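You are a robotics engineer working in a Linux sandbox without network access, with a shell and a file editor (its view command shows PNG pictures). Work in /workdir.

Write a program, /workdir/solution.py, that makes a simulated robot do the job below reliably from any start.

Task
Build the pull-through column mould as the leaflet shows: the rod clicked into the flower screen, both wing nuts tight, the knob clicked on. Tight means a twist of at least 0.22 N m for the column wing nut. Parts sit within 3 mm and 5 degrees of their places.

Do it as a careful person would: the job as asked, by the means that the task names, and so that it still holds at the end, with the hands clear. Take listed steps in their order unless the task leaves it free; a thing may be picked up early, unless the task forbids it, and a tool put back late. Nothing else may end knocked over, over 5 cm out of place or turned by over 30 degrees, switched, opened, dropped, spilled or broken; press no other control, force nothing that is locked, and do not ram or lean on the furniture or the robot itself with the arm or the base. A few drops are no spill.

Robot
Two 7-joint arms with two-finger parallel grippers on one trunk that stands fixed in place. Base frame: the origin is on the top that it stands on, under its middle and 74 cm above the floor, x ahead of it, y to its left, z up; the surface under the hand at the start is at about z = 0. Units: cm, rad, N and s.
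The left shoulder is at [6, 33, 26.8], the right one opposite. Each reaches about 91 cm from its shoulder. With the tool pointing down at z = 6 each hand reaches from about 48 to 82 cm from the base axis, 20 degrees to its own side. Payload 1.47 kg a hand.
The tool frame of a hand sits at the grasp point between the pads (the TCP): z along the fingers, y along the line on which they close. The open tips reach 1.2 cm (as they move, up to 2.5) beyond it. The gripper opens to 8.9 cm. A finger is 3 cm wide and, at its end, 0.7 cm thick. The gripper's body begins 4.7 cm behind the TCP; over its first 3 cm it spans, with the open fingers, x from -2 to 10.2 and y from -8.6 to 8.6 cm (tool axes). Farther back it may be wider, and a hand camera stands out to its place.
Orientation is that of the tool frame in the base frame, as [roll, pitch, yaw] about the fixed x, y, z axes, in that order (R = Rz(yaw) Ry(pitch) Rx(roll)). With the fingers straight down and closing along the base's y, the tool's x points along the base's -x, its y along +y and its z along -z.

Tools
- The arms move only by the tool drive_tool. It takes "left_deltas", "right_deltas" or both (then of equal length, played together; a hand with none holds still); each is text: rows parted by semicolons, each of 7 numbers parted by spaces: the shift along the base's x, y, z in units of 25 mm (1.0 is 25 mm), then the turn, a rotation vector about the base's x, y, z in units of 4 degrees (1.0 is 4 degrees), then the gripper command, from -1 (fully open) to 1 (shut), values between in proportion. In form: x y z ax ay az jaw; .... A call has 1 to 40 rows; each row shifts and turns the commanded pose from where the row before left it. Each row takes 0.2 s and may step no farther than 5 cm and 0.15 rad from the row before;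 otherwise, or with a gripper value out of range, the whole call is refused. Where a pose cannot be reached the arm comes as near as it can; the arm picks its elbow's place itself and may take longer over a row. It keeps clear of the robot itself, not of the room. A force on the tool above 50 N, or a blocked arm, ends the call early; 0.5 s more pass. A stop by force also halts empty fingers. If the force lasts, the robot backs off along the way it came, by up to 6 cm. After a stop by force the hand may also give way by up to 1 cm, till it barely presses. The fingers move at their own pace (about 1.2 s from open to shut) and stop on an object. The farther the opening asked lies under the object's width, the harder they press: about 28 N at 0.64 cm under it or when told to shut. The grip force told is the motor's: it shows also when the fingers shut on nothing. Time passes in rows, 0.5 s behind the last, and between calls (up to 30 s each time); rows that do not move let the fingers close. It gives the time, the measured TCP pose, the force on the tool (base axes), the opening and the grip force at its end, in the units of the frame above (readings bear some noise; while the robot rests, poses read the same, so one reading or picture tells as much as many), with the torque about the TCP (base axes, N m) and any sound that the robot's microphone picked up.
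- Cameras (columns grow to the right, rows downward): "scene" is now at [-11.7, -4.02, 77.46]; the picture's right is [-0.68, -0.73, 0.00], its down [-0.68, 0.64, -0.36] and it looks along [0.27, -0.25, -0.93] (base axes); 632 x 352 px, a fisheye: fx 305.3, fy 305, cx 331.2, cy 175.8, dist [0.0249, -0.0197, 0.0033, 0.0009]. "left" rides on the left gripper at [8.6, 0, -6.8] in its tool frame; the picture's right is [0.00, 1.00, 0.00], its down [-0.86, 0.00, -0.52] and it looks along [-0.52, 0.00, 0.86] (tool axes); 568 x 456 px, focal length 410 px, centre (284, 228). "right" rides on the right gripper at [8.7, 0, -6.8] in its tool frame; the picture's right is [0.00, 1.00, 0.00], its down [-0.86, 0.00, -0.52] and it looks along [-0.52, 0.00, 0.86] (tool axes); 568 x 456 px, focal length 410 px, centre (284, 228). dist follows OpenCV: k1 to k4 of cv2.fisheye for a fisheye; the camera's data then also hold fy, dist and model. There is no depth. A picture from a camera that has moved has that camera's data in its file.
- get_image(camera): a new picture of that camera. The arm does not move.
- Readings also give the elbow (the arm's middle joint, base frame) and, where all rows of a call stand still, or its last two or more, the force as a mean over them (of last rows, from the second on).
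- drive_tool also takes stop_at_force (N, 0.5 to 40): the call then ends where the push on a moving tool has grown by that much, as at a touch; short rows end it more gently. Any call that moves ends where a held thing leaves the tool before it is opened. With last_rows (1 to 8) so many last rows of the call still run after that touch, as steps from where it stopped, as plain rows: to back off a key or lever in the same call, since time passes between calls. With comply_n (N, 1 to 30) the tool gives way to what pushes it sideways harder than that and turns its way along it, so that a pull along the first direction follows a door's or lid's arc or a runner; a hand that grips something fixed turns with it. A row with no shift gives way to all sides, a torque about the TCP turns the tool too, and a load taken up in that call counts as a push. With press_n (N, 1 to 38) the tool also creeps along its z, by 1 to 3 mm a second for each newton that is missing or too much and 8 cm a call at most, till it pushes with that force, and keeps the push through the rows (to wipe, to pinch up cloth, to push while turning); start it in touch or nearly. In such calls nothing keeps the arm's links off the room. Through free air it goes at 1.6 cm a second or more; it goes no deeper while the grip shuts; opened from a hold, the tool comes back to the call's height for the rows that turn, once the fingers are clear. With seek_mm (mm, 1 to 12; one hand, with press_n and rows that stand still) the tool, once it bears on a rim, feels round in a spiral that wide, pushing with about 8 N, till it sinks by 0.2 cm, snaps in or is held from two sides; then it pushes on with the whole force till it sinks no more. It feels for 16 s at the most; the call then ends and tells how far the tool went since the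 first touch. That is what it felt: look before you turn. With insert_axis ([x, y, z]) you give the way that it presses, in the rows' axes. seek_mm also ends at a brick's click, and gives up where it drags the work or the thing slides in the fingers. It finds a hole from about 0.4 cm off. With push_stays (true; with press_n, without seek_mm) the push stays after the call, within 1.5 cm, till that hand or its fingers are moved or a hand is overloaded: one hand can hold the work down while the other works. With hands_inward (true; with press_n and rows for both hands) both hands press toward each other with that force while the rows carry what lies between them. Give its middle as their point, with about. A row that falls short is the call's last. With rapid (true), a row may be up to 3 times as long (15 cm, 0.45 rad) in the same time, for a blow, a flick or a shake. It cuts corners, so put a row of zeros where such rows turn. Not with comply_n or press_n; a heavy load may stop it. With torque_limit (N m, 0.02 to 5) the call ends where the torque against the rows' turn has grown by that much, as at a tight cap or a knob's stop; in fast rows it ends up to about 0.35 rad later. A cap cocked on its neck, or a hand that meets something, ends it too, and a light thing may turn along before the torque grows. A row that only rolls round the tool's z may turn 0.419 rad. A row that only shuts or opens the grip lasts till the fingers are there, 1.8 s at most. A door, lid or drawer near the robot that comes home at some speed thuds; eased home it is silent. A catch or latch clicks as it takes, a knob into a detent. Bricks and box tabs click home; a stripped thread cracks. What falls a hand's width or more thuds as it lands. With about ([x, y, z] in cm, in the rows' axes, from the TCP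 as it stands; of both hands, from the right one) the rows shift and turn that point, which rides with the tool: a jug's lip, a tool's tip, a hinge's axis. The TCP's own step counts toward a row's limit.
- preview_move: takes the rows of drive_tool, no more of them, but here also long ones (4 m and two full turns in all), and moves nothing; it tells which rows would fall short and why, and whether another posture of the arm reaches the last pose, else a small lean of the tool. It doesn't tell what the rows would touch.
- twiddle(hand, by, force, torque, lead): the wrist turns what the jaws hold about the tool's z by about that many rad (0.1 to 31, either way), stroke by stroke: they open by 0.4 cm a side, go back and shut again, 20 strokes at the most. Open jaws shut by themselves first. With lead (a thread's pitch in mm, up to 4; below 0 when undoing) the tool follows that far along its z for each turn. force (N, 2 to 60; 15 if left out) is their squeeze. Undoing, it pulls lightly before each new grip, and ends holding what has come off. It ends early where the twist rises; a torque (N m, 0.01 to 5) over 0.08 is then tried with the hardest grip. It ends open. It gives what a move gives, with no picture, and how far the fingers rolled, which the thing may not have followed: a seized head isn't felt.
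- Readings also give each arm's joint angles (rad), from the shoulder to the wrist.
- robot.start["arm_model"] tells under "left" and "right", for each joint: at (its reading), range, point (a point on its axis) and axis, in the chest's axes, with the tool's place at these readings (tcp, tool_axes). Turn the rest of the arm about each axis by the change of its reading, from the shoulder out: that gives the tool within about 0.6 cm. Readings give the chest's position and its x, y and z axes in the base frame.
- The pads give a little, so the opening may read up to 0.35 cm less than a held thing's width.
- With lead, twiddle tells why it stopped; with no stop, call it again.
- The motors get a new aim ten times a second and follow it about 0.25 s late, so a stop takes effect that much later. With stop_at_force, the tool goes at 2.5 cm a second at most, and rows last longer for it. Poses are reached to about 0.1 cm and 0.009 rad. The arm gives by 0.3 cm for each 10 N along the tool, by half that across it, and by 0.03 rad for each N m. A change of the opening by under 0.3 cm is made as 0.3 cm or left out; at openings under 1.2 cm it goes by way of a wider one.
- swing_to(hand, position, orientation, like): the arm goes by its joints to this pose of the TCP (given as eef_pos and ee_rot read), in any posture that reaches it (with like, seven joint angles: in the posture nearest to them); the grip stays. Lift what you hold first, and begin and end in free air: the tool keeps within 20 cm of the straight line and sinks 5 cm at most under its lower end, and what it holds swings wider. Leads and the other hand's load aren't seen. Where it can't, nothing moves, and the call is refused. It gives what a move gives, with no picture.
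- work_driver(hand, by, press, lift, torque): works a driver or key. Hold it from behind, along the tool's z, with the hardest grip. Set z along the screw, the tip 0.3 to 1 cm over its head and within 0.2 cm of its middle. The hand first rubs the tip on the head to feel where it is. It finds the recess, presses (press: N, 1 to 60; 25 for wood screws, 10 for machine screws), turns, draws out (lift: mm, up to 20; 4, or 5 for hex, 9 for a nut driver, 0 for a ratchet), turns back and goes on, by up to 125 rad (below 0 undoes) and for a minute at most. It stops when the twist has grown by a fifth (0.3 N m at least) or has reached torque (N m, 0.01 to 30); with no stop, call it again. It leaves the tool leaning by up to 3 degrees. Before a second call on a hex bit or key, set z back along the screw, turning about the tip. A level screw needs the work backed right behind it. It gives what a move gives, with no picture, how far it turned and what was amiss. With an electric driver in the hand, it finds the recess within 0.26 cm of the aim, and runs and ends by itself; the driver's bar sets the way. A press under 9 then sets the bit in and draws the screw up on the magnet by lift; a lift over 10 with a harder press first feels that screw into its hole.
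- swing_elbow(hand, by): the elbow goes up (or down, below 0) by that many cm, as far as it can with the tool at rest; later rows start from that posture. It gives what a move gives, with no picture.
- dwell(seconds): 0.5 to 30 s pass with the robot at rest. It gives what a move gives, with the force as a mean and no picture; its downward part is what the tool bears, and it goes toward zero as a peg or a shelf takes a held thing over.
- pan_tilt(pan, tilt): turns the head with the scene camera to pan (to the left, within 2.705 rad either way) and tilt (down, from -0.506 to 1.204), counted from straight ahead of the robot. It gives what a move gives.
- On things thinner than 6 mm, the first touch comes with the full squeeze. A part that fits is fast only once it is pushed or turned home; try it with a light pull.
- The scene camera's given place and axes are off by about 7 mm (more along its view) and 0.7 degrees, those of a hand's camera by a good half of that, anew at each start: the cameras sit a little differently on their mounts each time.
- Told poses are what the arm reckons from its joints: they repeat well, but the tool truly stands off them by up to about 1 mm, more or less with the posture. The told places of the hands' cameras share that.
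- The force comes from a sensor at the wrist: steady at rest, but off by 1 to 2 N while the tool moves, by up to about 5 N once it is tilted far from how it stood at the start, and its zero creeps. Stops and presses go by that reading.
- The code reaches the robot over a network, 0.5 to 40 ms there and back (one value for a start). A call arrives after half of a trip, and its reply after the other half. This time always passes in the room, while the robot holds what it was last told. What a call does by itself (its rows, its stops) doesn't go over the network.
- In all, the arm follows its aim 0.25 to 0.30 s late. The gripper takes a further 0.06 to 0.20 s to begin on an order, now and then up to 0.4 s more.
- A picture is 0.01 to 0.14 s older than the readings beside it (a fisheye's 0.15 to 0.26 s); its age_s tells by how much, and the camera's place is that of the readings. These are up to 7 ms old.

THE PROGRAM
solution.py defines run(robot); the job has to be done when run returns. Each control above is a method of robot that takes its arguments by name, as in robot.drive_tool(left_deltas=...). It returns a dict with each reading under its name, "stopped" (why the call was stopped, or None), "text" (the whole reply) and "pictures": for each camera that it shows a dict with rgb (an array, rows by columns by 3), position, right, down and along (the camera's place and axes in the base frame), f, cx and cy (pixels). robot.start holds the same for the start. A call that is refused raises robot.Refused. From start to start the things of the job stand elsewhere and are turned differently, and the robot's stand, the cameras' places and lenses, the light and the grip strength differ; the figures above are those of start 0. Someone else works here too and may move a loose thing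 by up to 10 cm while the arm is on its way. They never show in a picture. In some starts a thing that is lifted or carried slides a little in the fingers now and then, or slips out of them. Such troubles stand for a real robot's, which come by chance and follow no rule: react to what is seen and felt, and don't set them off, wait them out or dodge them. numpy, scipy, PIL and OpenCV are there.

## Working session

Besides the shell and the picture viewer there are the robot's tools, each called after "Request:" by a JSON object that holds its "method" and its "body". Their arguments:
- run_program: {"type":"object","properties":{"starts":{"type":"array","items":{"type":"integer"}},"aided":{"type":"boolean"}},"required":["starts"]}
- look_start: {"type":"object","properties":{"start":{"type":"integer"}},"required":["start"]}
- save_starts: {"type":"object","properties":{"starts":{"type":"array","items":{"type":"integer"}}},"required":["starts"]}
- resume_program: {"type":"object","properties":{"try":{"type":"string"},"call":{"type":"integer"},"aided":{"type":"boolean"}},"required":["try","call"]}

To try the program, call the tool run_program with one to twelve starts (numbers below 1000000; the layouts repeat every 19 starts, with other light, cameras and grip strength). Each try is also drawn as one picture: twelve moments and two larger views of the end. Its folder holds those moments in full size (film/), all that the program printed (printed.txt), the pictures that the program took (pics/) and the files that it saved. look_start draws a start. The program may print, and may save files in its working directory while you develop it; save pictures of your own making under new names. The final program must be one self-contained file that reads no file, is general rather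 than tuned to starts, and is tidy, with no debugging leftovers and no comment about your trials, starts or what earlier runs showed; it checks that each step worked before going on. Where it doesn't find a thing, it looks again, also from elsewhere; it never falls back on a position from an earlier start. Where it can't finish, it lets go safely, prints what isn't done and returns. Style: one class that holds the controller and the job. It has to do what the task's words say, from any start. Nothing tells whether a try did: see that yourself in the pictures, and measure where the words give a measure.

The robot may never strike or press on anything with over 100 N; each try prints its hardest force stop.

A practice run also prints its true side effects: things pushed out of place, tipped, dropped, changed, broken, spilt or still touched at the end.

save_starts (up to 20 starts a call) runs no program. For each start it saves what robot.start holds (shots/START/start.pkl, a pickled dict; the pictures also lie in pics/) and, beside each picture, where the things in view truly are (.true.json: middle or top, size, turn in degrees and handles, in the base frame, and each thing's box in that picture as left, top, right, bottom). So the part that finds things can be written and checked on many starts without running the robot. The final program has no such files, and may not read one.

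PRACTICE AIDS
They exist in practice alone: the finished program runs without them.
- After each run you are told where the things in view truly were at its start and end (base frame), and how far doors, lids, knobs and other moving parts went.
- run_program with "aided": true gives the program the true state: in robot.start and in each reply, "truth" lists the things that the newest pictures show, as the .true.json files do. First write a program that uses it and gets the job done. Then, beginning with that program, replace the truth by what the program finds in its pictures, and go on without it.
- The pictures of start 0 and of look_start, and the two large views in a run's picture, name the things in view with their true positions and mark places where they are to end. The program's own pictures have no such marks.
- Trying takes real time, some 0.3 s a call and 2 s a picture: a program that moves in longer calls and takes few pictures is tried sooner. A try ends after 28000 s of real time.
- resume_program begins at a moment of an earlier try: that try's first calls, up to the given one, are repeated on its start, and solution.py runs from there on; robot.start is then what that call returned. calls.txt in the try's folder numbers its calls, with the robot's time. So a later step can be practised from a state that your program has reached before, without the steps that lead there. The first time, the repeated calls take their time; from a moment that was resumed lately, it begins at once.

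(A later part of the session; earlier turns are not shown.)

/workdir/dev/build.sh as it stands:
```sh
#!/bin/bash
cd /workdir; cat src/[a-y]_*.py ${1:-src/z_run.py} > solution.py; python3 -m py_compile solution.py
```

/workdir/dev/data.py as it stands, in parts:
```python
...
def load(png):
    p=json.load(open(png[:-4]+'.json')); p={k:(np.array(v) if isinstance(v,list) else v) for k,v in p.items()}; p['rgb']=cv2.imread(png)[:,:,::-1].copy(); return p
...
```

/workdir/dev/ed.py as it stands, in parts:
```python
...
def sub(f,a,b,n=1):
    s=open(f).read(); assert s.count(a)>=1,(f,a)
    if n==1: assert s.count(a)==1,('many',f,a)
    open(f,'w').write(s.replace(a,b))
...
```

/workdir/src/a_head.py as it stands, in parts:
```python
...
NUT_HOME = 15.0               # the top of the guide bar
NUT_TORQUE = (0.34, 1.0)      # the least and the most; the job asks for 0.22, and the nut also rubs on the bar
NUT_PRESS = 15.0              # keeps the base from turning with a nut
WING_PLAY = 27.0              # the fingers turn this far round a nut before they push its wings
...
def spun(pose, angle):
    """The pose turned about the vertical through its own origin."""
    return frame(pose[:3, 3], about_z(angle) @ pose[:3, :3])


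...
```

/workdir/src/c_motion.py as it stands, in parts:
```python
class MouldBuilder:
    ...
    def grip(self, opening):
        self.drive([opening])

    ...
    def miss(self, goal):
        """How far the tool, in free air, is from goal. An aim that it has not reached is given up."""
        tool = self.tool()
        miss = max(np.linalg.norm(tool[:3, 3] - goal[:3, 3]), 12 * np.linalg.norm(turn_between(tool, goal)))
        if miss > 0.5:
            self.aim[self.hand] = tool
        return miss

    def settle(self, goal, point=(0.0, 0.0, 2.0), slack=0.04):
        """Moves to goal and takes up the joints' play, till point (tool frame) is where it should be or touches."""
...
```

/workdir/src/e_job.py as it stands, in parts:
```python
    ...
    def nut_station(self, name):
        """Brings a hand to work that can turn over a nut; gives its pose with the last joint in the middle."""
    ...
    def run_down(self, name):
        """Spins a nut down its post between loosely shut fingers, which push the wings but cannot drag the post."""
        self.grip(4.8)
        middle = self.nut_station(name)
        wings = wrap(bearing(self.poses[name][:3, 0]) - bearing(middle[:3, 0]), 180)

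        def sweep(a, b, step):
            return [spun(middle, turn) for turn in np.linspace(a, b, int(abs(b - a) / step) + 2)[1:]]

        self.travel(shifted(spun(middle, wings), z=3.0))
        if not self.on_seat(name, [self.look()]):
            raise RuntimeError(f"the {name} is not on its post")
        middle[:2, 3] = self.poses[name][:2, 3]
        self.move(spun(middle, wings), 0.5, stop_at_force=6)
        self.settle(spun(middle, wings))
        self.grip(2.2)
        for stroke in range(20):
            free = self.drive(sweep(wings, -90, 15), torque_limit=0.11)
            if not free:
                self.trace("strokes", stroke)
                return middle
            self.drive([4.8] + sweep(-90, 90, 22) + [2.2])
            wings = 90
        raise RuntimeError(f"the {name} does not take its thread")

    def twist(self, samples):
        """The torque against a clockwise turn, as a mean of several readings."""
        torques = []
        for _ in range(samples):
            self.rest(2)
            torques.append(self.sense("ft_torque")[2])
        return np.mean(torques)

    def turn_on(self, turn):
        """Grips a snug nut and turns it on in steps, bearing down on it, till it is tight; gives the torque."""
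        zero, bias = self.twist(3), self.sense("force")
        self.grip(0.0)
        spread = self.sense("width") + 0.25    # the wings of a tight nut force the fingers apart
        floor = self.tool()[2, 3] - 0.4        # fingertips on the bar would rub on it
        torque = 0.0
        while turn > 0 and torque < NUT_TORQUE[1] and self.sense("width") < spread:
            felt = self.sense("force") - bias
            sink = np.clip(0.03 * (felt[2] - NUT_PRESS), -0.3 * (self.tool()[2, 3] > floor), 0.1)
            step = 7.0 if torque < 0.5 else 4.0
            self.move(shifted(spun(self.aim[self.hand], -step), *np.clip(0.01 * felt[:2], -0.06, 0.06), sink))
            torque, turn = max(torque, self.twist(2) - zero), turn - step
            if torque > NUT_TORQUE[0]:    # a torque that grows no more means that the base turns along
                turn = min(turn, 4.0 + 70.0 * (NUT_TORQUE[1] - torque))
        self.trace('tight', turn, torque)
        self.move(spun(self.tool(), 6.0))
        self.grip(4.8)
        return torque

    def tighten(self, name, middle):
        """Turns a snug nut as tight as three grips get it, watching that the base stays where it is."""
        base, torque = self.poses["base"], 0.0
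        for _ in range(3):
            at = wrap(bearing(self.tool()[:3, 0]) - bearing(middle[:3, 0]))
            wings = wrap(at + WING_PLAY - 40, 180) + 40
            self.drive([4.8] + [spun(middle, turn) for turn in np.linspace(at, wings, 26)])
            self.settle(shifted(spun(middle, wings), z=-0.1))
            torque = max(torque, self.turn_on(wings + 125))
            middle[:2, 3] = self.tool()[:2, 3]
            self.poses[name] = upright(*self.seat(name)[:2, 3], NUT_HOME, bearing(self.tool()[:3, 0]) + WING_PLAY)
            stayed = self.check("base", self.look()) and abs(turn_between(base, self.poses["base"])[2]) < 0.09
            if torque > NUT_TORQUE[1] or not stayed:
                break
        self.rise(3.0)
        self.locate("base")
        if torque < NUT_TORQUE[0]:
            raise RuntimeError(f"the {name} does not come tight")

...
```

```bash
cd /workdir/dev; python3 t55.py 041; python3 t55.py -v 041_start16 041_start44 041_start45 | cut -c1-110
```

```text
041_start11 | 77:1.02(b0) | 75:0.94(b10)
041_start16 | 70:0.90(b0) 75:0.93(b26) | 71:0.89(b0) 76:0.89(b16)
041_start42 | 75:0.90(b0) 78:0.92(b0) 80:0.89(b0) | 73:0.90(b0) 78:0.89(b14)
041_start44 | 71:0.68(b12) | 78:0.94(b1) 85:0.79(b30)
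041_start45 | 79:0.98(b1) 84:0.82(b18) | 76:0.86(b10)
041_start46 | 78:0.95(b6) 83:0.96(b5) | 77:0.96(b4) 79:0.97(b0) 81:0.82(b0)
041_start47 | 69:0.86(b0) 71:0.82(b3) 73:0.71(b0) | 71:0.85(b0) 72:0.85(b0) 74:0.69(b0)
041_start48 | 76:0.89(b6) | 79:0.98(b1) 84:0.71(b29)
041_start49 | 76:1.00(b0) | 75:1.01(b1)
041_start56 | 76:1.02(b0) | 77:0.93(b8)
041_start69 | 76:0.99(b2) 80:0.99(b4) | 75:1.01(b0)
041_start70 | 77:0.97(b1) 81:0.78(b24) | 77:0.89(b5)
041_start16 642.7
  28 b0 [-0.12 -0.09  0.25] [-3. -4. 15.] 1.59 17.88
  34 b0 [-0.16 -0.04  0.32] [-3. -3. 13.] 1.65 17.87
  40 b0 [-0.19 -0.07  0.42] [-2. -4. 14.] 1.65 17.85
  46 b0 [-0.15  0.    0.54] [-3. -2. 14.] 1.65 17.82
  50 b0 [-0.11  0.08  0.59] [-2. -2. 15.] 1.68 17.79
  54 b0 [-0.13  0.04  0.65] [-2. -2. 14.] 1.68 17.77
  57 b0 [-0.08  0.    0.69] [-3. -2. 14.] 1.71 17.74
  61 b0 [-0.11  0.04  0.72] [-1. -2. 14.] 1.71 17.73
  65 b0 [-0.05 -0.02  0.76] [-1.  0. 13.] 1.71 17.71
  68 b0 [0.04 0.02 0.83] [-0. -2. 13.] 1.8 17.68
  70 b0 [ 0.02 -0.1   0.88] [-0.  0. 12.] 1.91 17.6
041_start16 700.8
  69 b0 [-0.07 -0.04  0.27] [-4. -3. 12.] 1.57 17.85
  71 b3 [0.02 0.04 0.66] [-6. -3. 14.] 1.68 17.79
  71 b7 [0.01 0.06 0.51] [-6. -4. 14.] 1.65 17.69
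  72 b10 [0.01 0.   0.69] [-7. -3. 14.] 1.68 17.67
  73 b11 [ 0.02 -0.01  0.81] [-4. -2. 14.] 1.71 17.64
  73 b14 [0.03 0.08 0.94] [-3. -2. 12.] 1.77 17.58
  74 b20 [0.12 0.04 0.53] [-7. -1. 13.] 1.65 17.56
  75 b23 [-0.02  0.    0.6 ] [-7. -1. 13.] 1.68 17.58
  75 b26 [0.22 0.13 0.76] [-6. -1. 12.] 1.68 17.58
041_start16 890.0
  29 b0 [-0.06 -0.07  0.21] [-3. -3. 14.] 1.59 17.93
  35 b0 [-0.08 -0.02  0.31] [-3. -4. 16.] 1.59 17.91
  41 b0 [-0.06  0.01  0.41] [-0. -2. 14.] 1.65 17.89
  48 b0 [-0.08 -0.09  0.53] [-2. -2. 15.] 1.65 17.89
  51 b0 [-0.1  -0.12  0.57] [-2. -1. 15.] 1.68 17.88
  55 b0 [-0.11 -0.03  0.58] [-2. -2. 15.] 1.68 17.87
  59 b0 [0.04 0.1  0.7 ] [-1. -2. 15.] 1.68 17.84
  62 b0 [ 0.05 -0.04  0.78] [-0.  0. 14.] 1.71 17.77
  66 b0 [0.08 0.06 0.77] [-1. -0. 14.] 1.71 17.75
  68 b0 [ 0.07 -0.07  0.87] [ 0.  0. 13.] 1.83 17.7
  71 b0 [ 0.08 -0.09  0.87] [ 1.  1. 11.] 1.91 17.64
041_start16 948.6
  71 b0 [0.   0.05 0.23] [-4. -4. 13.] 1.59 17.87
  72 b3 [ 0.01 -0.13  0.8 ] [0. 0. 9.] 1.71 17.84
  73 b4 [ 0.07 -0.08  0.87] [ 0. -2. 13.] 1.77 17.75
  75 b10 [ 0.2  -0.08  0.54] [4. 1. 8.] 1.65 17.62
  75 b14 [-0.06 -0.33  0.54] [ 5. -1.  8.] 1.65 17.64
  76 b16 [ 0.3  -0.04  0.68] [ 4. -1.  9.] 1.68 17.58
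041_start16 | 70:0.90(b0) 75:0.93(b26) | 71:0.89(b0) 76:0.89(b16)
041_start44 447.8
  32 b0 [-0.02 -0.02  0.32] [-2.  1. 13.] 1.58 17.99
  38 b0 [-0.05  0.09  0.25] [ 1. -1. 13.] 1.58 17.96
  45 b0 [0.09 0.32 0.44] [-2.  0. 15.] 1.58 17.92
  51 b0 [-0.09  0.06  0.6 ] [ 0. -2. 14.] 1.65 17.89
  55 b0 [-0.28 -0.04  0.64] [-0. -1. 15.] 1.65 17.87
  59 b0 [0.05 0.12 0.57] [-2.  0. 15.] 1.65 17.84
  63 b0 [-0.26  0.01  0.62] [-2.  0. 14.] 1.65 17.82
  65 b2 [-0.2  -0.09  0.57] [ 3.  2. 13.] 1.65 17.8
  67 b3 [0.24 0.15 0.69] [ 3.  1. 12.] 1.68 17.78
  67 b8 [0.01 0.03 0.58] [ 6.  0. 10.] 1.65 17.75
  70 b9 [-0.03  0.05  0.56] [ 3. -2. 12.] 1.68 17.73
  71 b12 [-0.22  0.03  0.6 ] [ 4.  1. 11.] 1.65 17.73
041_start44 643.5
  29 b0 [-0.01  0.11  0.23] [-1. -0. 14.] 1.58 18.14
  35 b0 [-0.09  0.09  0.32] [-1. -0. 14.] 1.58 18.12
  41 b0 [-0.1   0.11  0.42] [-1.  0. 14.] 1.65 18.11
  47 b0 [0.05 0.33 0.48] [-0. -1. 14.] 1.65 18.1
  51 b0 [-0.11  0.16  0.53] [-0. -0. 14.] 1.65 18.09
  55 b0 [0.02 0.22 0.66] [-1. -2. 14.] 1.65 18.08
  58 b0 [-0.05  0.24  0.65] [-0. -1. 14.] 1.65 18.07
  62 b0 [-0.06  0.18  0.74] [-1. -2. 14.] 1.68 18.06
  65 b0 [0.02 0.24 0.82] [-4. -0. 15.] 1.72 18.01
  69 b0 [0.   0.14 0.82] [ 0.  1. 14.] 1.72 18.0
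  73 b0 [0.13 0.18 0.92] [-1. -1. 14.] 1.72 17.99
  76 b0 [0.08 0.15 0.92] [-1.  0. 16.] 1.75 17.97
  78 b1 [0.13 0.12 0.93] [ 1.  0. 13.] 1.85 17.93
041_start44 706.0
  78 b0 [0.07 0.22 0.31] [-5. -1. 12.] 1.55 17.97
  79 b3 [0.07 0.18 0.55] [-5. -1. 13.] 1.65 17.94
  80 b6 [-0.02  0.21  0.65] [-5. -2. 15.] 1.68 17.91
  81 b9 [0.19 0.21 0.76] [-5.  1. 16.] 1.68 17.89
  81 b13 [0.17 0.18 0.7 ] [-5. -1. 14.] 1.68 17.88
  82 b15 [0.06 0.19 0.73] [-4.  0. 14.] 1.68 17.87
  83 b19 [0.16 0.17 0.6 ] [-6.  3. 15.] 1.68 17.84
  84 b22 [0.14 0.1  0.68] [-5. -2. 15.] 1.68 17.82
  84 b26 [0.18 0.08 0.61] [-4.  2. 15.] 1.68 17.8
  85 b30 [0.22 0.11 0.48] [-6.  2. 16.] 1.65 17.77
041_start44 | 71:0.68(b12) | 78:0.94(b1) 85:0.79(b30)
041_start45 426.9
  29 b0 [-0.31  0.03  0.27] [-3. -3. 15.] 1.6 18.09
  36 b0 [-0.26  0.02  0.31] [-2. -3. 14.] 1.64 18.08
  42 b0 [-0.23  0.01  0.39] [-3. -2. 15.] 1.64 18.07
  49 b0 [-0.29  0.14  0.48] [-2. -1. 15.] 1.64 18.06
  52 b0 [-0.26  0.    0.56] [-0. -1. 12.] 1.64 18.05
  56 b0 [-0.23  0.18  0.62] [-4. -1. 16.] 1.64 18.04
  59 b0 [-0.2   0.04  0.7 ] [-2. -1. 15.] 1.68 18.03
  63 b0 [-0.19  0.07  0.73] [ 1.  1. 12.] 1.68 18.02
  66 b0 [-0.1   0.18  0.76] [-3.  0. 15.] 1.72 18.0
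  70 b0 [-0.07  0.12  0.8 ] [-1. -0. 14.] 1.72 17.99
  74 b0 [0.   0.1  0.87] [-2. -0. 14.] 1.76 17.98
  77 b0 [-0.08  0.07  0.94] [-0. -1. 14.] 1.79 17.94
  79 b1 [-0.07  0.08  1.  ] [-1. -0. 15.] 1.87 17.9
041_start45 491.2
  79 b0 [-0.22  0.17  0.29] [-6. -3. 13.] 1.6 17.93
  80 b1 [-0.19  0.11  0.81] [-2. -3. 12.] 1.76 17.89
  81 b5 [-0.07  0.16  0.78] [-2. -3. 12.] 1.72 17.85
  82 b8 [-0.11  0.16  0.78] [-3. -4. 14.] 1.72 17.79
  83 b12 [-0.02  0.18  0.68] [-3. -4. 14.] 1.68 17.72
  84 b15 [-0.14  0.06  0.73] [-1. -3. 13.] 1.68 17.71
  84 b18 [-0.11  0.04  0.69] [-4. -3. 14.] 1.68 17.7
041_start45 675.8
  27 b0 [-0.22  0.    0.22] [-4. -3. 15.] 1.6 18.05
  34 b0 [-0.19 -0.08  0.33] [-3. -1. 14.] 1.6 18.03
  40 b0 [-0.19  0.    0.39] [-2. -0. 14.] 1.64 18.01
  46 b0 [-0.22  0.1   0.47] [ 2. -1. 13.] 1.64 17.99
  50 b0 [-0.23  0.14  0.47] [-1. -0. 14.] 1.64 17.98
  53 b0 [-0.25  0.18  0.6 ] [-2. -0. 14.] 1.64 17.97
  57 b0 [-0.19  0.16  0.65] [-3. -1. 17.] 1.68 17.95
  60 b0 [-0.15  0.04  0.7 ] [-1.  1. 14.] 1.68 17.94
  64 b0 [-0.13  0.11  0.73] [-1. -1. 14.] 1.68 17.93
  68 b0 [-0.07  0.11  0.76] [ 0.  2. 13.] 1.72 17.93
  71 b0 [-0.08  0.16  0.83] [-3. -2. 17.] 1.76 17.91
  73 b2 [-0.05  0.03  0.84] [-1.  3. 13.] 1.72 17.88
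  75 b6 [-0.01  0.03  0.59] [ 3.  3. 12.] 1.64 17.84
  76 b10 [ 0.07 -0.07  0.4 ] [ 5.  5. 10.] 1.64 17.81
041_start45 | 79:0.98(b1) 84:0.82(b18) | 76:0.86(b10)
```

```bash
cd /workdir; cat src/d_vision.py
```

```text
    # ------------------------------------------------------------------ seeing

    def look(self):
        """A view from the working hand's camera, taken at rest."""
        self.rest(1)
        picture = self.robot.get_image(camera=self.hand)["pictures"][self.hand]
        view = make_view(picture, self.mount[self.hand], self.tool(), float(self.sense("width")))
        if self.hand in self.wood:
            balance(view, self.wood[self.hand])
        return view

    def look_down(self, place):
        """A view of the table from high above a place, or from as near to there as the arm gets."""
        shoulder = self.shoulder[self.hand][:2]
        arm = place - shoulder
        position = (*shoulder + unit(arm) * max(np.linalg.norm(arm), 24.0), 42.5)
        self.travel(self.within_span(self.hand, frame(position, tool_axes(bearing(arm) + 180, -22))), slack=np.inf)
        if not self.load and self.opening[self.hand] < FULL_OPENING:
            self.grip(FULL_OPENING)
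        return self.look()

    def circle(self, place):
        """Close views of a place from four sides."""
        hand, views = self.hand, []
        self.grip(FULL_OPENING)
        arm = place - self.shoulder[hand][:2]
        place = self.shoulder[hand][:2] + unit(arm) * max(np.linalg.norm(arm), 20.0)
        for roll, height in ((-135, 24), (-45, 31), (45, 24), (135, 31)):
            pose = frame((*place, height), tool_axes(bearing(arm) + 180 + roll))
            while clearance(self.within_span(hand, pose), FULL_OPENING, self.obstacles()) < 2.5:
                pose = shifted(pose, z=1.0)
            self.travel(self.within_span(hand, pose), slack=np.inf)
            views.append(self.look())
        return views

    def fit_mount(self, views, base):
        """Fits the camera's true place on the hand, and the base, to views of the base from all sides."""
        mount, covers, marks = self.mount[self.hand], self.others("base"), []
        for view in views:
            seen = best_fit([view], "base", base, [(2, 2, 0, 0, 0, 5)], (0.5, 0.5, 0.5, 1, 1, 1), covers)[0]
            points, across, offsets, clarity = edge_offsets(view, "base", seen, view.covers + covers)
            marks.append((view, carry(inverse(seen), points), project(view, points) + offsets * across, across,
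                          clarity * (np.abs(offsets) < 1.5)))
        total, spread = np.zeros(12), np.array([0.4] * 6 + [2, 2, 0, 0, 0, 5])
        for scale in (32, 16, 8, 4, 3, 3, 3, 3):
            rows = []
            for view, local, pixels, across, clarity in marks:
                points = carry(base, local)
                moves = np.c_[-pixel_rates(view, points, view.told @ mount), pixel_rates(view, points, base),
                              pixels - project(view, points)]
                rows.append(np.c_[(moves / across[:, None]).real / scale, clarity * scale ** 2])
            rows = np.vstack(rows)
            change = solve(rows[:, :12], rows[:, 12], rows[:, 13], spread, total)
            mount[:], base, total = mount @ nudge(change[:6]), base @ nudge(change[6:]), total + change
        return base

    def calibrate(self):
        """Circles over the base to learn how the working hand's camera sits on its mount."""
        hand, views = self.hand, self.circle(self.poses["base"][:2, 3])
        self.wood.setdefault(hand, wood_tone(views))
        for done in range(6):
            self.put("base", self.fit_mount(views, self.poses["base"]))
            share = refine(views, "base", self.poses["base"], np.zeros(6), self.others("base"))[1]
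            self.trace("calibrate", "base", share, self.poses["base"])
            if done and share > 0.5:
                self.calibrated.append(hand)
                return
        self.mount[hand][:] = np.eye(4)
        raise RuntimeError(f"the {hand} camera does not make out the base")

    def chart(self, views):
        """Maps the bare table, and gives the wide areas where there is none: the floor and the standing leaflets."""
        self.bare |= table_map(views, [view.bare for view in views], 0.0) > 0
        wide = wide_areas(~self.bare, 57)
        self.off_table = wide | (np.abs(TABLE[..., 0] - 27.5) > 30) | footprint(np.vstack([self.columns, self.leaflets]))
        return wide

    def find(self, name, views, tilts=(0,)):
        """Looks for a thing all over the table that the views show; False where it is not there."""
        kind = kind_of(name)
        bodies = self.bodies([name, "rod"] + ["base"] * any(tilts) + self.fitted * (name == "base"))
        taken = self.off_table | footprint(bodies[bodies[:, 2] < 4.0])
        play = np.array((1, 1, 0, 0, 0, 0)) * (0.5 if self.hand in self.calibrated else 1.5)
        found = []
        for tilt in tilts:
            reach = np.array((3.0 if kind == "bar" else 1.5, 1.5, 0, 0, 0, 10 if tilt else LOOKS[kind].turn))
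            reach[:2] *= 0.5 if kind == "nut" else 1.0
            for guess in candidates(views, kind, tilt, taken, 8):
                showing = [view for view in views if shows(view, project(view, middle_of(kind, guess)))]
                if showing:
                    pivot = level_pivot(kind, guess)
                    pose = best_fit(showing, kind, guess, [reach], np.minimum(reach, 5) / 3, pivot=pivot)[0]
                    fits = [(view, *best_fit([view], kind, pose, [play], play, pivot=pivot)) for view in showing]
                    found.append((np.mean([share * colour_contrast(view, kind, fit) for view, fit, share in fits]), pose))
        score, pose = max(found, key=lambda option: option[0], default=(0.0, None))
        self.trace("find", name, score, pose)
        if score > LOOKS[kind].afar:
            self.put(name, pose)
        return score > LOOKS[kind].afar

    def discount(self, views, name):
        """Counts as bare what the views show of the known things, so that only the one that is sought stands out."""
        for view in views:
            for thing in self.others(name):
                view.bare |= morph(silhouette(view, [thing]), cv2.MORPH_DILATE, 3) & coloured(view, thing[0])
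            view.bare = morph(view.bare, cv2.MORPH_CLOSE, 1)
            view.bare |= wide_areas(~view.bare, 71) & coloured(view, "paper")
        return views

    def examine(self, name, views):
        """Circles over a part to see how it lies, for it may have tipped over; False where it is something else."""
        kind = kind_of(name)
        place = middle_of(kind, self.poses[name])
        self.use(self.nearest_hand(place))
        views = views + self.discount(self.circle(place[:2]), name)
        pose, share = free_fit(views, kind, self.poses[name], self.others(name))
        if kind == "rod" and warmth(views, carry(pose, (0, 0, 1))) < warmth(views, carry(pose, (0, 0, 16))):
            pose = turned_over(kind, pose)    # its foot is of brass
        if kind in ("tube", "bar") and pose[2, 2] + 0.2 * pose[:3, 2] @ unit(COMMON_GROUND - place) < 0:
            pose = turned_over(kind, pose)    # either way up will do
        self.poses[name] = settled(kind, pose)
        self.trace("examine", name, share, self.poses[name])
        return share > LOOKS[kind].close

    def seen_at(self, name, pose, views):
        """Whether a part stands in a pose, give or take the play that it has there; where it does, that is noted."""
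        kind = kind_of(name)
        play = np.array({"rod": (0.1, 0.1, 0, 4, 4, 0), "nut": (0.3, 0.3, 0.6, 0, 0, 90)}.get(kind, (0.3, 0.3, 0, 0, 0, 0)))
        guess = shifted(pose, z=-play[2] / 2)    # a nut may be some way down its thread
        fit, share = best_fit(views, kind, guess, [0.3 * play, play], np.minimum(play, 9) / 3, self.others(name))
        self.trace("check", name, share, fit)
        there = share > (0.28 if kind == "nut" else 0.33) and apart(fit, pose) < 0.4
        if kind in ("plug", "screen"):    # their seats have much the same outlines as they have
            there &= max(colour_contrast(view, kind, fit) for view in views) > 0.2
        if there:
            self.poses[name] = fit if kind == "nut" or tilt_of(fit) > 1.2 else pose
        return there

    def rod_in_rest(self, views):
        return self.seen_at("rod", shifted(self.poses["rest"], z=ROD_IN_REST), views)

    def on_seat(self, name, views):
        """Whether a part is seen on its seat in the mould."""
        like = self.poses.get("base" if name == "bar" else name, np.eye(4))
        there = self.seen_at(name, upright(*self.seat(name)[:3, 3], bearing(like[:3, 0])), views)
        self.fitted = [other for other in self.fitted if other != name] + [name] * int(there)
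        return there

    def search(self, name):
        """Finds a thing from above: round where it was last, then all over the table from new places."""
        fallen = PARTS[kind_of(name)].fallen if name in STEPS else ()
        last = self.poses.get(name, upright(*COMMON_GROUND))
        if fallen and apart(last, self.seat(name)) < 5.0 and self.on_seat(name, self.circle(self.seat(name)[:2, 3])):
            return
        for place in [last[:2, 3], *np.add(SURVEY, (3, -4))]:
            if self.calibrated and not self.load:
                self.use(self.nearest_hand(place))
            across = about_z(bearing(place - self.shoulder[self.hand][:2]))[:2, 1]
            views = [self.look_down(place + 7.0 * side * across) for side in (-1, 1)]
            self.chart(views)
            if name == "rod" and any(self.check("rest", view) for view in views) and self.rod_in_rest(views):
                return
            if self.find(name, self.discount(views, name), (0, *fallen)):
                if not fallen or self.examine(name, views):
                    return
                self.poses[name] = last
        raise RuntimeError(f"the {name} is nowhere to be seen")

    def survey(self):
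        """Looks the table over for the parts, and for whatever else the hands have to keep off."""
        views = [self.look_down(np.array(place)) for place in SURVEY]
        self.wood[self.hand] = wood_tone(views)
        for view in views:
            balance(view, self.wood[self.hand])
        self.leaflets = leaflet_balls(self.chart(views))
        if not self.find("base", views):
            self.search("base")
        self.calibrate()
        self.bare[:] = False
        self.leaflets = leaflet_balls(self.chart(views))
        for name in ("plug", "screen", "knob", "bar", "rest", "tube", "first nut", "second nut"):
            if not self.find(name, views):
                self.search(name)
        self.poses["rod"] = shifted(self.poses["rest"], z=ROD_IN_REST)
        strange = [~view.bare & ~morph(silhouette(view, self.others()), cv2.MORPH_DILATE, 6) for view in views]
        cells = (table_map(views, strange, 1.5) > 0.6) & ~morph(self.off_table, cv2.MORPH_DILATE, 2.0 / CELL)
        cells = morph(morph(cells, cv2.MORPH_OPEN, 1), cv2.MORPH_DILATE, 2)
        self.clutter = np.reshape([(x, y, 1.5, 0.9) for x, y, _ in TABLE[::4, ::4][cells[::4, ::4]]], (-1, 4))

    def others(self, name=None):
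        """Kind and pose of every known thing but one."""
        poses = {**self.poses, **({self.load.name: self.tool() @ self.load.pose} if self.load else {})}
        return [(kind_of(other), pose) for other, pose in poses.items() if other != name]

    def put(self, name, pose):
        """Notes where a thing is; what stands on it goes along."""
        if name in self.poses:
            if pose[:2, 0] @ self.poses[name][:2, 0] < 0 and pose[2, 2] > 0.999:
                pose = spun(pose, 180)
            in_rest = name == "rest" and "rod" in self.poses and apart(self.poses["rod"], self.poses["rest"]) < 0.5
            for rider in self.fitted if name == "base" else ["rod"] * int(in_rest):
                self.poses[rider] = pose @ inverse(self.poses[name]) @ self.poses[rider]
        self.poses[name] = pose

    def check(self, name, view):
        """Measures a thing afresh close to its known pose; False where it is not there."""
        kind, askew = kind_of(name), tilt_of(self.poses[name]) > 0.1
        wide = np.array((1.0, 1.0, 0, 0, 0, 5 if askew else LOOKS[kind].turn / 2))
        reaches = [0.35 * wide, wide] + [3.0 * wide] * (kind == "base")
        pose, share = best_fit([view], kind, self.poses[name], reaches, np.minimum(wide, 9) / 3,
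                               self.others(name), level_pivot(kind, self.poses[name]))
        self.trace("check", name, share, pose)
        there = share > LOOKS[kind].close * (0.6 if askew else 1.0)
        if there:
            self.put(name, pose)
        return there

    def locate(self, name):
        """Measures a thing where it stood, else searches for it; False where the hand had to leave for that."""
        view = self.look()
        if name != "rod" or apart(self.poses["rod"], self.poses["rest"]) > 0.5:
            missing = None if self.check(name, view) else name
        elif self.check("rest", view):
            missing = None if self.rod_in_rest([view]) else "rod"
        else:
            missing = "rest"
        if missing:
            self.search(missing)
        return not missing

    def locate_load(self):
        """Measures how the load sits in the fingers, where it may have slid or turned; gives the view."""
        view = self.look()
        kind, pose = kind_of(self.load.name), self.tool() @ self.load.pose
        turn = 20.0 * (kind == "nut")
        reaches = [(0, 0, slide, 0, 0, 0) for slide in (0.2, 1.0, 3.0)] + [(0, 0, 0.4, 0, 3, turn), (0, 0, 1.2, 0, 8, turn)]
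        if kind == "rod":
            pose, reaches = slid_rod(view, pose), [(0, 0, 0.4, 0, 1, 0), (0, 0, 1.2, 0, 2.5, 0)]
        pinch = frame(carry(self.tool(), (0, 0, tip_reach(self.load.width) - 0.8)), about_z(heading_of(self.tool())))
        spread = (0.08 * (kind != "rod"), 0.05, 0.3, 0.5, 1.5, LOOKS[kind].turn / 20)
        pose, share = best_fit([view], kind, pose, reaches, spread, pivot=inverse(pose) @ pinch)
        self.trace("held", self.load.name, share, pose)
        if share < 0.7 * LOOKS[kind].close:
            raise RuntimeError(f"the {self.load.name} has swung out of place in the fingers")
        self.load.pose = inverse(self.tool()) @ pose
        return view
```

```bash
cd /workdir/dev; ls ../runs | tail -20; python3 t55.py -v 040 041_start47 041_start42 | cut -c1-110
```

```text
037_start41
037_start43
037_start44
037_start56
037_start9
038_start40
039_start40
040_start40
041_start11
041_start16
041_start42
041_start44
041_start45
041_start46
041_start47
041_start48
041_start49
041_start56
041_start69
041_start70
040_start40
041_start42 513.8
  33 b0 [0.01 0.12 0.25] [-2.  4. 16.] 1.6 18.07
  40 b0 [0.02 0.04 0.31] [-1.  2. 14.] 1.6 18.06
  46 b0 [0.05 0.08 0.37] [-1.  2. 15.] 1.63 18.02
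  53 b0 [0.02 0.12 0.46] [-1.  2. 15.] 1.63 18.01
  59 b0 [ 0.09 -0.08  0.63] [-2.  2. 15.] 1.67 17.99
  63 b0 [0.1  0.04 0.71] [-2.  1. 14.] 1.67 17.98
  66 b0 [ 0.12 -0.16  0.75] [-1.  4. 17.] 1.71 17.96
  70 b0 [ 0.01 -0.04  0.75] [-0.  1. 14.] 1.71 17.95
  73 b0 [ 0.01 -0.06  0.82] [-1. -1. 13.] 1.79 17.91
  75 b0 [ 0.03 -0.03  0.86] [-0.  1. 14.] 1.94 17.87
041_start42 566.5
  75 b0 [ 0.01 -0.11  0.27] [-1.  4. 13.] 1.6 17.99
  77 b0 [ 0.06 -0.04  0.82] [-2.  3. 13.] 1.82 17.95
  78 b0 [-0.03  0.    0.88] [-1.  2. 12.] 2.01 17.92
041_start42 597.2
  79 b0 [0.08 0.18 0.43] [-1.  4. 11.] 1.63 17.97
  80 b0 [ 0.1  -0.09  0.87] [-2.  5. 13.] 1.94 17.92
041_start42 863.8
  30 b0 [-0.14 -0.15  0.29] [-1. -4. 17.] 1.6 18.06
  37 b0 [-0.24  0.18  0.37] [ 1. -2. 14.] 1.6 18.03
  43 b0 [-0.19  0.25  0.47] [-2.  0. 13.] 1.63 18.0
  49 b0 [-0.29  0.02  0.59] [ 0. -4. 17.] 1.63 17.98
  53 b0 [-0.11  0.09  0.53] [ 1.  1. 13.] 1.63 17.96
  56 b0 [-0.21  0.18  0.66] [-2. -2. 17.] 1.67 17.93
  60 b0 [-0.12 -0.08  0.76] [ 0.  1. 13.] 1.71 17.93
  64 b0 [-0.11  0.16  0.76] [-2. -2. 16.] 1.71 17.9
  67 b0 [-0.02  0.24  0.78] [ 2.  1. 13.] 1.75 17.89
  70 b0 [-0.06  0.1   0.87] [-1. -2. 16.] 1.79 17.83
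  73 b0 [-0.11 -0.08  0.91] [ 1.  1. 13.] 1.86 17.79
041_start42 918.5
  73 b0 [-0.13  0.07  0.28] [-3. -4. 13.] 1.56 17.92
  73 b3 [-0.1   0.08  0.6 ] [-4. -1. 12.] 1.67 17.89
  74 b7 [-0.16  0.06  0.5 ] [-6. -1. 14.] 1.63 17.83
  75 b10 [-0.08  0.16  0.68] [-7. -2. 16.] 1.67 17.8
  75 b14 [0.05 0.31 0.53] [-6. -1. 16.] 1.63 17.76
  76 b14 [0.   0.1  0.86] [-2. -0. 14.] 1.79 17.74
  78 b14 [-0.05  0.05  0.88] [-2. -0. 14.] 1.98 17.69
041_start42 | 75:0.90(b0) 78:0.92(b0) 80:0.89(b0) | 73:0.90(b0) 78:0.89(b14)
041_start47 429.2
  25 b0 [-0.15 -0.06  0.23] [ 1. -3. 13.] 1.6 17.93
  31 b0 [-0.09 -0.11  0.3 ] [-3. -5. 16.] 1.6 17.91
  37 b0 [-0.15 -0.17  0.4 ] [ 1. -2. 14.] 1.63 17.89
  43 b0 [-0.21 -0.1   0.45] [-2. -2. 15.] 1.63 17.87
  49 b0 [-0.2  -0.04  0.57] [-2. -1. 12.] 1.68 17.85
  53 b0 [-0.13 -0.01  0.62] [-2. -2. 14.] 1.72 17.82
  57 b0 [-0.16 -0.04  0.67] [ 1. -3. 14.] 1.72 17.8
  60 b0 [-0.14  0.1   0.69] [-1. -2. 15.] 1.72 17.79
  64 b0 [-0.05  0.13  0.76] [-1. -3. 15.] 1.77 17.76
  67 b0 [-0.08  0.1   0.78] [-1.  1. 14.] 1.8 17.75
  69 b0 [0.01 0.   0.87] [ 2. -0. 12.] 1.92 17.68
041_start47 483.8
  69 b0 [-0.19 -0.01  0.34] [-2. -4. 12.] 1.6 17.92
  70 b1 [-0.1   0.05  0.78] [ 0. -2. 12.] 1.8 17.87
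  71 b3 [-0.06  0.05  0.83] [ 0. -3. 12.] 1.89 17.81
041_start47 514.3
  71 b0 [-0.15  0.01  0.37] [-3. -3. 12.] 1.6 17.94
  72 b0 [-0.07  0.07  0.7 ] [-1. -2. 11.] 1.84 17.85
  73 b0 [-0.05  0.    0.73] [ 2. -3. 11.] 2.01 17.72
041_start47 719.4
  26 b0 [-0.02 -0.13  0.23] [-1. -4. 13.] 1.6 17.98
  33 b0 [-0.09 -0.14  0.31] [-0. -4. 13.] 1.6 17.95
  38 b0 [-0.21  0.    0.43] [-1. -4. 16.] 1.63 17.91
  45 b0 [-0.2  -0.12  0.52] [-1. -3. 13.] 1.63 17.88
  48 b0 [-0.1  -0.05  0.55] [-3.  1. 12.] 1.68 17.85
  52 b0 [-0.14 -0.06  0.62] [-1. -4. 15.] 1.68 17.83
  55 b0 [-0.08 -0.07  0.66] [ 0. -2. 14.] 1.72 17.81
  59 b0 [-0.09  0.04  0.68] [-3.  0. 14.] 1.72 17.8
  63 b0 [-0.09  0.01  0.72] [ 1.  0. 12.] 1.77 17.77
  66 b0 [-0.05 -0.04  0.76] [ 2. -0. 12.] 1.77 17.76
  69 b0 [ 0.01 -0.07  0.82] [-2.  1. 12.] 1.84 17.73
  71 b0 [ 0.01 -0.04  0.84] [-2.  1. 12.] 1.96 17.69
041_start47 776.8
  71 b0 [-0.14 -0.14  0.37] [-1. -3. 12.] 1.6 17.88
  72 b0 [-0.01  0.02  0.82] [-0. -4. 12.] 1.92 17.83
041_start47 804.4
  73 b0 [-0.12 -0.06  0.41] [-4. -3. 12.] 1.63 17.92
  74 b0 [-0.06 -0.01  0.68] [-1.  0. 10.] 1.89 17.82
041_start47 | 69:0.86(b0) 71:0.82(b3) 73:0.71(b0) | 71:0.85(b0) 72:0.85(b0) 74:0.69(b0)
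```

```bash
cd /workdir; cat runs/041_start42/printed.txt; ls runs/041_start42; grep -n -i -B3 -A3 "refus" runs/041_start42/calls.txt | cut -c1-300 | head -30
```

```text
Trying again: row 1 steps farther than a row can; nothing moved.
done 8 1293
calls.txt
film
film.png
log.pkl
pics
printed.txt
solution.py
```

```bash
cd /workdir/dev; python3 - <<'E'
import pickle,numpy as np
log,steps,mount,wood,states=pickle.load(open('../runs/041_start42/log.pkl','rb'))
print([(c,n) for c,n,_ in states])
calls=[s['call'] for s in steps]
E
head -3 ../runs/041_start42/calls.txt | cut -c1-200; wc -l ../runs/041_start42/calls.txt
```

```text
[(47, 'plug'), (85, 'screen'), (142, 'rod'), (183, 'tube'), (219, 'bar'), (254, 'first nut'), (337, 'first nut'), (486, 'second nut'), (729, 'knob')]
1 0.9 s drive_tool
2 4.3 s swing_to
3 6.2 s swing_to
770 ../runs/041_start42/calls.txt
```

```bash
cd /workdir/dev; python3 - <<'E'
import pickle,numpy as np
from scipy.spatial.transform import Rotation as R
log,steps,mount,wood,states=pickle.load(open('../runs/041_start42/log.pkl','rb'))
for s in steps:
    if 290<=s['call']<=325:
        y=lambda p:round(np.degrees(np.arctan2(p[1,0],p[0,0])))
        print(s['call'],s['t'],s['tool'][:3,3].round(2),y(s['tool']),s['aim'][:3,3].round(2),y(s['aim']),s['w'],s['stopped'],s.get('trace'),np.round(s['q'],2))
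E
```

```text
290 329.4 [ 51.44 -58.27  37.99] -29 [51.6  -8.03 37.99] 29 4.79 None None [-0.49  0.18 -0.02  1.39  0.    1.58 -0.  ]
291 331.9 [  8.75 -84.88  38.04] -87 [ 51.44 -58.27  37.99] -29 4.79 None None [-1.49  0.17 -0.03  1.4   0.    1.57  0.  ]
292 333.7 [-36.51 -62.78  38.04] -145 [  8.75 -84.88  38.04] -87 4.79 None None [-2.46  0.17 -0.08  1.39  0.02  1.58 -0.01]
293 335.3 [38.32 52.98 38.06] 32 [14.87 84.23 38.09] 80 8.89 None None [-0.56 -0.32  0.    1.92 -0.    1.53  0.01]
294 337.1 [42.53 22.46 37.99] -16 [38.32 52.98 38.06] 32 8.89 None None [ 0.26 -0.32  0.01  1.93  0.    1.53 -0.  ]
295 337.9 [42.56 22.52 38.  ] -16 [42.53 22.46 37.99] -16 8.89 None None [ 0.26 -0.32  0.01  1.93  0.01  1.53 -0.  ]
296 342.0 [35.1   1.75 38.  ] -111 [35.13  1.68 37.99] -111 8.89 None None [ 0.61 -0.16  0.19  1.78  0.03  1.52 -1.14]
297 346.5 [ 13.07 -14.53  38.03] 144 [ 13.1  -14.53  37.99] 143 8.89 None None [ 0.94  0.03  0.49  1.58 -0.01  1.54 -2.34]
298 348.2 [ 13.11 -14.46  23.98] 144 [ 13.1  -14.53  24.  ] 143 8.89 None None [ 0.93  0.03  0.5   1.97 -0.02  1.14 -2.34]
299 348.9 [ 13.12 -14.46  24.02] 144 [ 13.1  -14.53  24.  ] 143 8.89 None None [ 0.93  0.03  0.5   1.98 -0.01  1.14 -2.34]
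301 352.7 [ 13.08 -14.51  30.96] -126 [ 13.1  -14.53  31.  ] -127 8.89 None None [ 0.9   0.    0.52  1.81 -0.    1.33 -0.78]
302 353.4 [ 13.12 -14.47  30.96] -126 [ 13.1  -14.53  31.  ] -127 8.89 None None [ 0.9  -0.    0.52  1.81 -0.    1.33 -0.78]
303 354.1 [ 13.12 -14.48  30.97] -126 [ 13.1  -14.53  31.  ] -127 8.89 None None [ 0.9  -0.    0.52  1.81 -0.    1.33 -0.78]
305 357.5 [ 13.05 -14.46  24.  ] -36 [ 13.1  -14.53  24.  ] -36 8.89 None None [ 0.89  0.03  0.54  1.97 -0.02  1.14  0.8 ]
306 358.2 [ 13.1  -14.5   23.95] -36 [ 13.1  -14.53  24.  ] -36 8.89 None None [ 0.89  0.03  0.54  1.97 -0.02  1.14  0.8 ]
308 361.5 [ 13.15 -14.46  30.98] 54 [ 13.1  -14.53  31.  ] 54 8.89 None None [ 0.87  0.    0.55  1.8  -0.    1.34  2.36]
309 362.2 [ 13.14 -14.46  30.98] 54 [ 13.1  -14.53  31.  ] 54 8.89 None [('calibrate', 'base', np.float64(0.7542166532304622), array([[-9.86159402e-01, -1.65799983e-01,  0.00000000e+00,
         1.32059421e+01],
       [ 1.65799983e-01, -9.86159402e-01,  0.00000000e+00,
        -1.44618304e+01],
       [ 0.00000000e+00,  0.00000000e+00,  1.00000000e+00,
         3.73034936e-14],
       [ 0.00000000e+00,  0.00000000e+00,  0.00000000e+00,
         1.00000000e+00]])), ('calibrate', 'base', np.float64(0.7537143079376677), array([[-9.86366060e-01, -1.64566082e-01,  0.00000000e+00,
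         1.32022767e+01],
       [ 1.64566082e-01, -9.86366060e-01,  0.00000000e+00,
        -1.44625512e+01],
       [ 0.00000000e+00,  0.00000000e+00,  1.00000000e+00,
         3.73034936e-14],
       [ 0.00000000e+00,  0.00000000e+00,  0.00000000e+00,
         1.00000000e+00]]))] [ 0.87  0.    0.55  1.8  -0.    1.34  2.36]
312 367.1 [  8.24 -13.61  30.99] -71 [  8.24 -13.72  31.  ] -71 8.89 None None [ 0.92 -0.05  0.58  1.86  0.03  1.33  0.26]
313 369.2 [  7.18 -13.41  21.26] -99 [  7.2  -13.47  21.29] -99 8.89 None None [ 0.95  0.    0.6   2.09 -0.    1.06 -0.17]
314 369.9 [  7.21 -13.41  21.3 ] -99 [  7.2  -13.47  21.29] -99 8.89 None [('check', 'first nut', np.float64(0.6834389638702961), array([[ -0.16072067,   0.98699993,   0.        ,   7.22198062],
       [ -0.98699993,  -0.16072067,   0.        , -13.40186418],
       [  0.        ,   0.        ,   1.        ,  15.49998184],
       [  0.        ,   0.        ,   0.        ,   1.        ]]))] [ 0.95  0.    0.6   2.09 -0.    1.06 -0.17]
316 371.2 [  7.23 -13.49  21.16] -99 [  7.22 -13.4   18.29] -99 8.89 stopped in row 3 (left hand): the force on the tool changed by as much as was asked; the commanded pose now lies on the row's line, as far along as the tool got None [ 0.95  0.    0.6   2.09 -0.01  1.05 -0.17]
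317 372.3 [  7.24 -13.48  21.16] -99 [  7.22 -13.4   18.29] -99 8.89 stopped in row 2 (left hand): the force on the tool changed by as much as was asked; the commanded pose now lies on the row's line, as far along as the tool got None [ 0.94 -0.    0.6   2.09 -0.01  1.05 -0.17]
318 374.0 [  7.23 -13.37  21.16] -99 [  7.24 -13.48  21.16] -99 2.2 None None [ 0.94 -0.    0.6   2.09  0.    1.05 -0.19]
320 375.9 [  7.24 -13.33  40.83] -99 [  7.22 -13.4   38.  ] -179 2.2 None None [ 0.93 -0.02  0.61  1.54  0.01  1.61 -0.19]
321 377.6 [  7.22 -13.34  40.85] -99 [  7.24 -13.33  40.83] -99 8.89 None None [ 0.93 -0.02  0.61  1.54  0.01  1.61 -0.19]
322 381.8 [  7.28 -13.54  40.81] 137 [  7.28 -13.48  40.83] 137 8.89 None None [ 0.92 -0.01  0.61  1.53  0.    1.61 -2.36]
323 383.5 [  7.24 -13.61  24.01] 137 [  7.28 -13.48  24.  ] 137 8.89 None None [ 0.92 -0.02  0.62  2.03  0.01  1.13 -2.36]
324 384.2 [  7.27 -13.59  24.03] 137 [  7.28 -13.48  24.  ] 137 8.85 None None [ 0.92 -0.03  0.62  2.03  0.01  1.13 -2.36]
```

```bash
cd /workdir/dev; cat ed.py; python3 - <<'E'
from ed import *
sub(J,'''        self.grip(4.8)
        middle = self.nut_station(name)
''','''        middle = self.nut_station(name)
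        self.grip(4.8)
''')
sub(J,'''        self.settle(spun(middle, wings))
        self.grip(2.2)
''','''        self.settle(spun(middle, wings))
        if self.miss(spun(middle, wings)) > 0.5:
            raise RuntimeError(f"the fingers do not get round the {name}")
        self.grip(2.2)
''')
sub(J,'''        while turn > 0 and torque < NUT_TORQUE[1] and''','''        while turn > 0 and torque < NUT_TORQUE.most and''')
sub(J,'''            torque, turn = max(torque, self.twist(2) - zero), turn - step
            if torque > NUT_TORQUE[0]:    # a torque that grows no more means that the base turns along
                turn = min(turn, 4.0 + 70.0 * (NUT_TORQUE[1] - torque))
''','''            now = self.twist(2) - zero
            torque, turn = max(torque, now), turn - step
            if torque > NUT_TORQUE.least:    # a torque that falls or grows no more means that the base turns along
                turn = min(turn, 4.0 + 70.0 * (NUT_TORQUE.most - torque)) if now > torque - 0.2 else 0.0
''')
sub(J,'''            torque = max(torque, self.turn_on(wings + 125))
''','''            torque = max(torque, self.turn_on(wings + 125 if torque < 0.7 else WING_PLAY + 12))
''')
sub(J,'''            if torque > NUT_TORQUE[1] or not stayed:''','''            if torque > NUT_TORQUE.enough or not stayed:''')
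sub(J,'''        if torque < NUT_TORQUE[0]:''','''        if torque < NUT_TORQUE.least:''')
sub(A,'''NUT_TORQUE = (0.34, 1.0)      # the least and the most; the job asks for 0.22, and the nut also rubs on the bar''',
'''NUT_TORQUE = SimpleNamespace(least=0.34, enough=0.89, most=0.97)    # over the job's 0.22, as a nut also rubs on the bar''')
E
grep -n NUT_TORQUE ../src/*.py; ./build.sh dev/z_log.py
```

```text
A='/workdir/src/a_head.py'; S='/workdir/src/b_sight.py'; H='/workdir/src/b_shapes.py'; V='/workdir/src/d_vision.py'; C='/workdir/src/c_motion.py'; J='/workdir/src/e_job.py'
def sub(f,a,b,n=1):
    s=open(f).read(); assert s.count(a)>=1,(f,a)
    if n==1: assert s.count(a)==1,('many',f,a)
    open(f,'w').write(s.replace(a,b))
def between(f,a,b,new):
    s=open(f).read(); i=s.index(a); j=s.index(b,i+1) if b else len(s); open(f,'w').write(s[:i]+new+s[j:])
../src/a_head.py:59:NUT_TORQUE = SimpleNamespace(least=0.34, enough=0.89, most=0.97)    # over the job's 0.22, as a nut also rubs on the bar
../src/e_job.py:331:        while turn > 0 and torque < NUT_TORQUE.most and self.sense("width") < spread:
../src/e_job.py:338:            if torque > NUT_TORQUE.least:    # a torque that falls or grows no more means that the base turns along
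../src/e_job.py:339:                turn = min(turn, 4.0 + 70.0 * (NUT_TORQUE.most - torque)) if now > torque - 0.2 else 0.0
../src/e_job.py:357:            if torque > NUT_TORQUE.enough or not stayed:
../src/e_job.py:361:        if torque < NUT_TORQUE.least:
```

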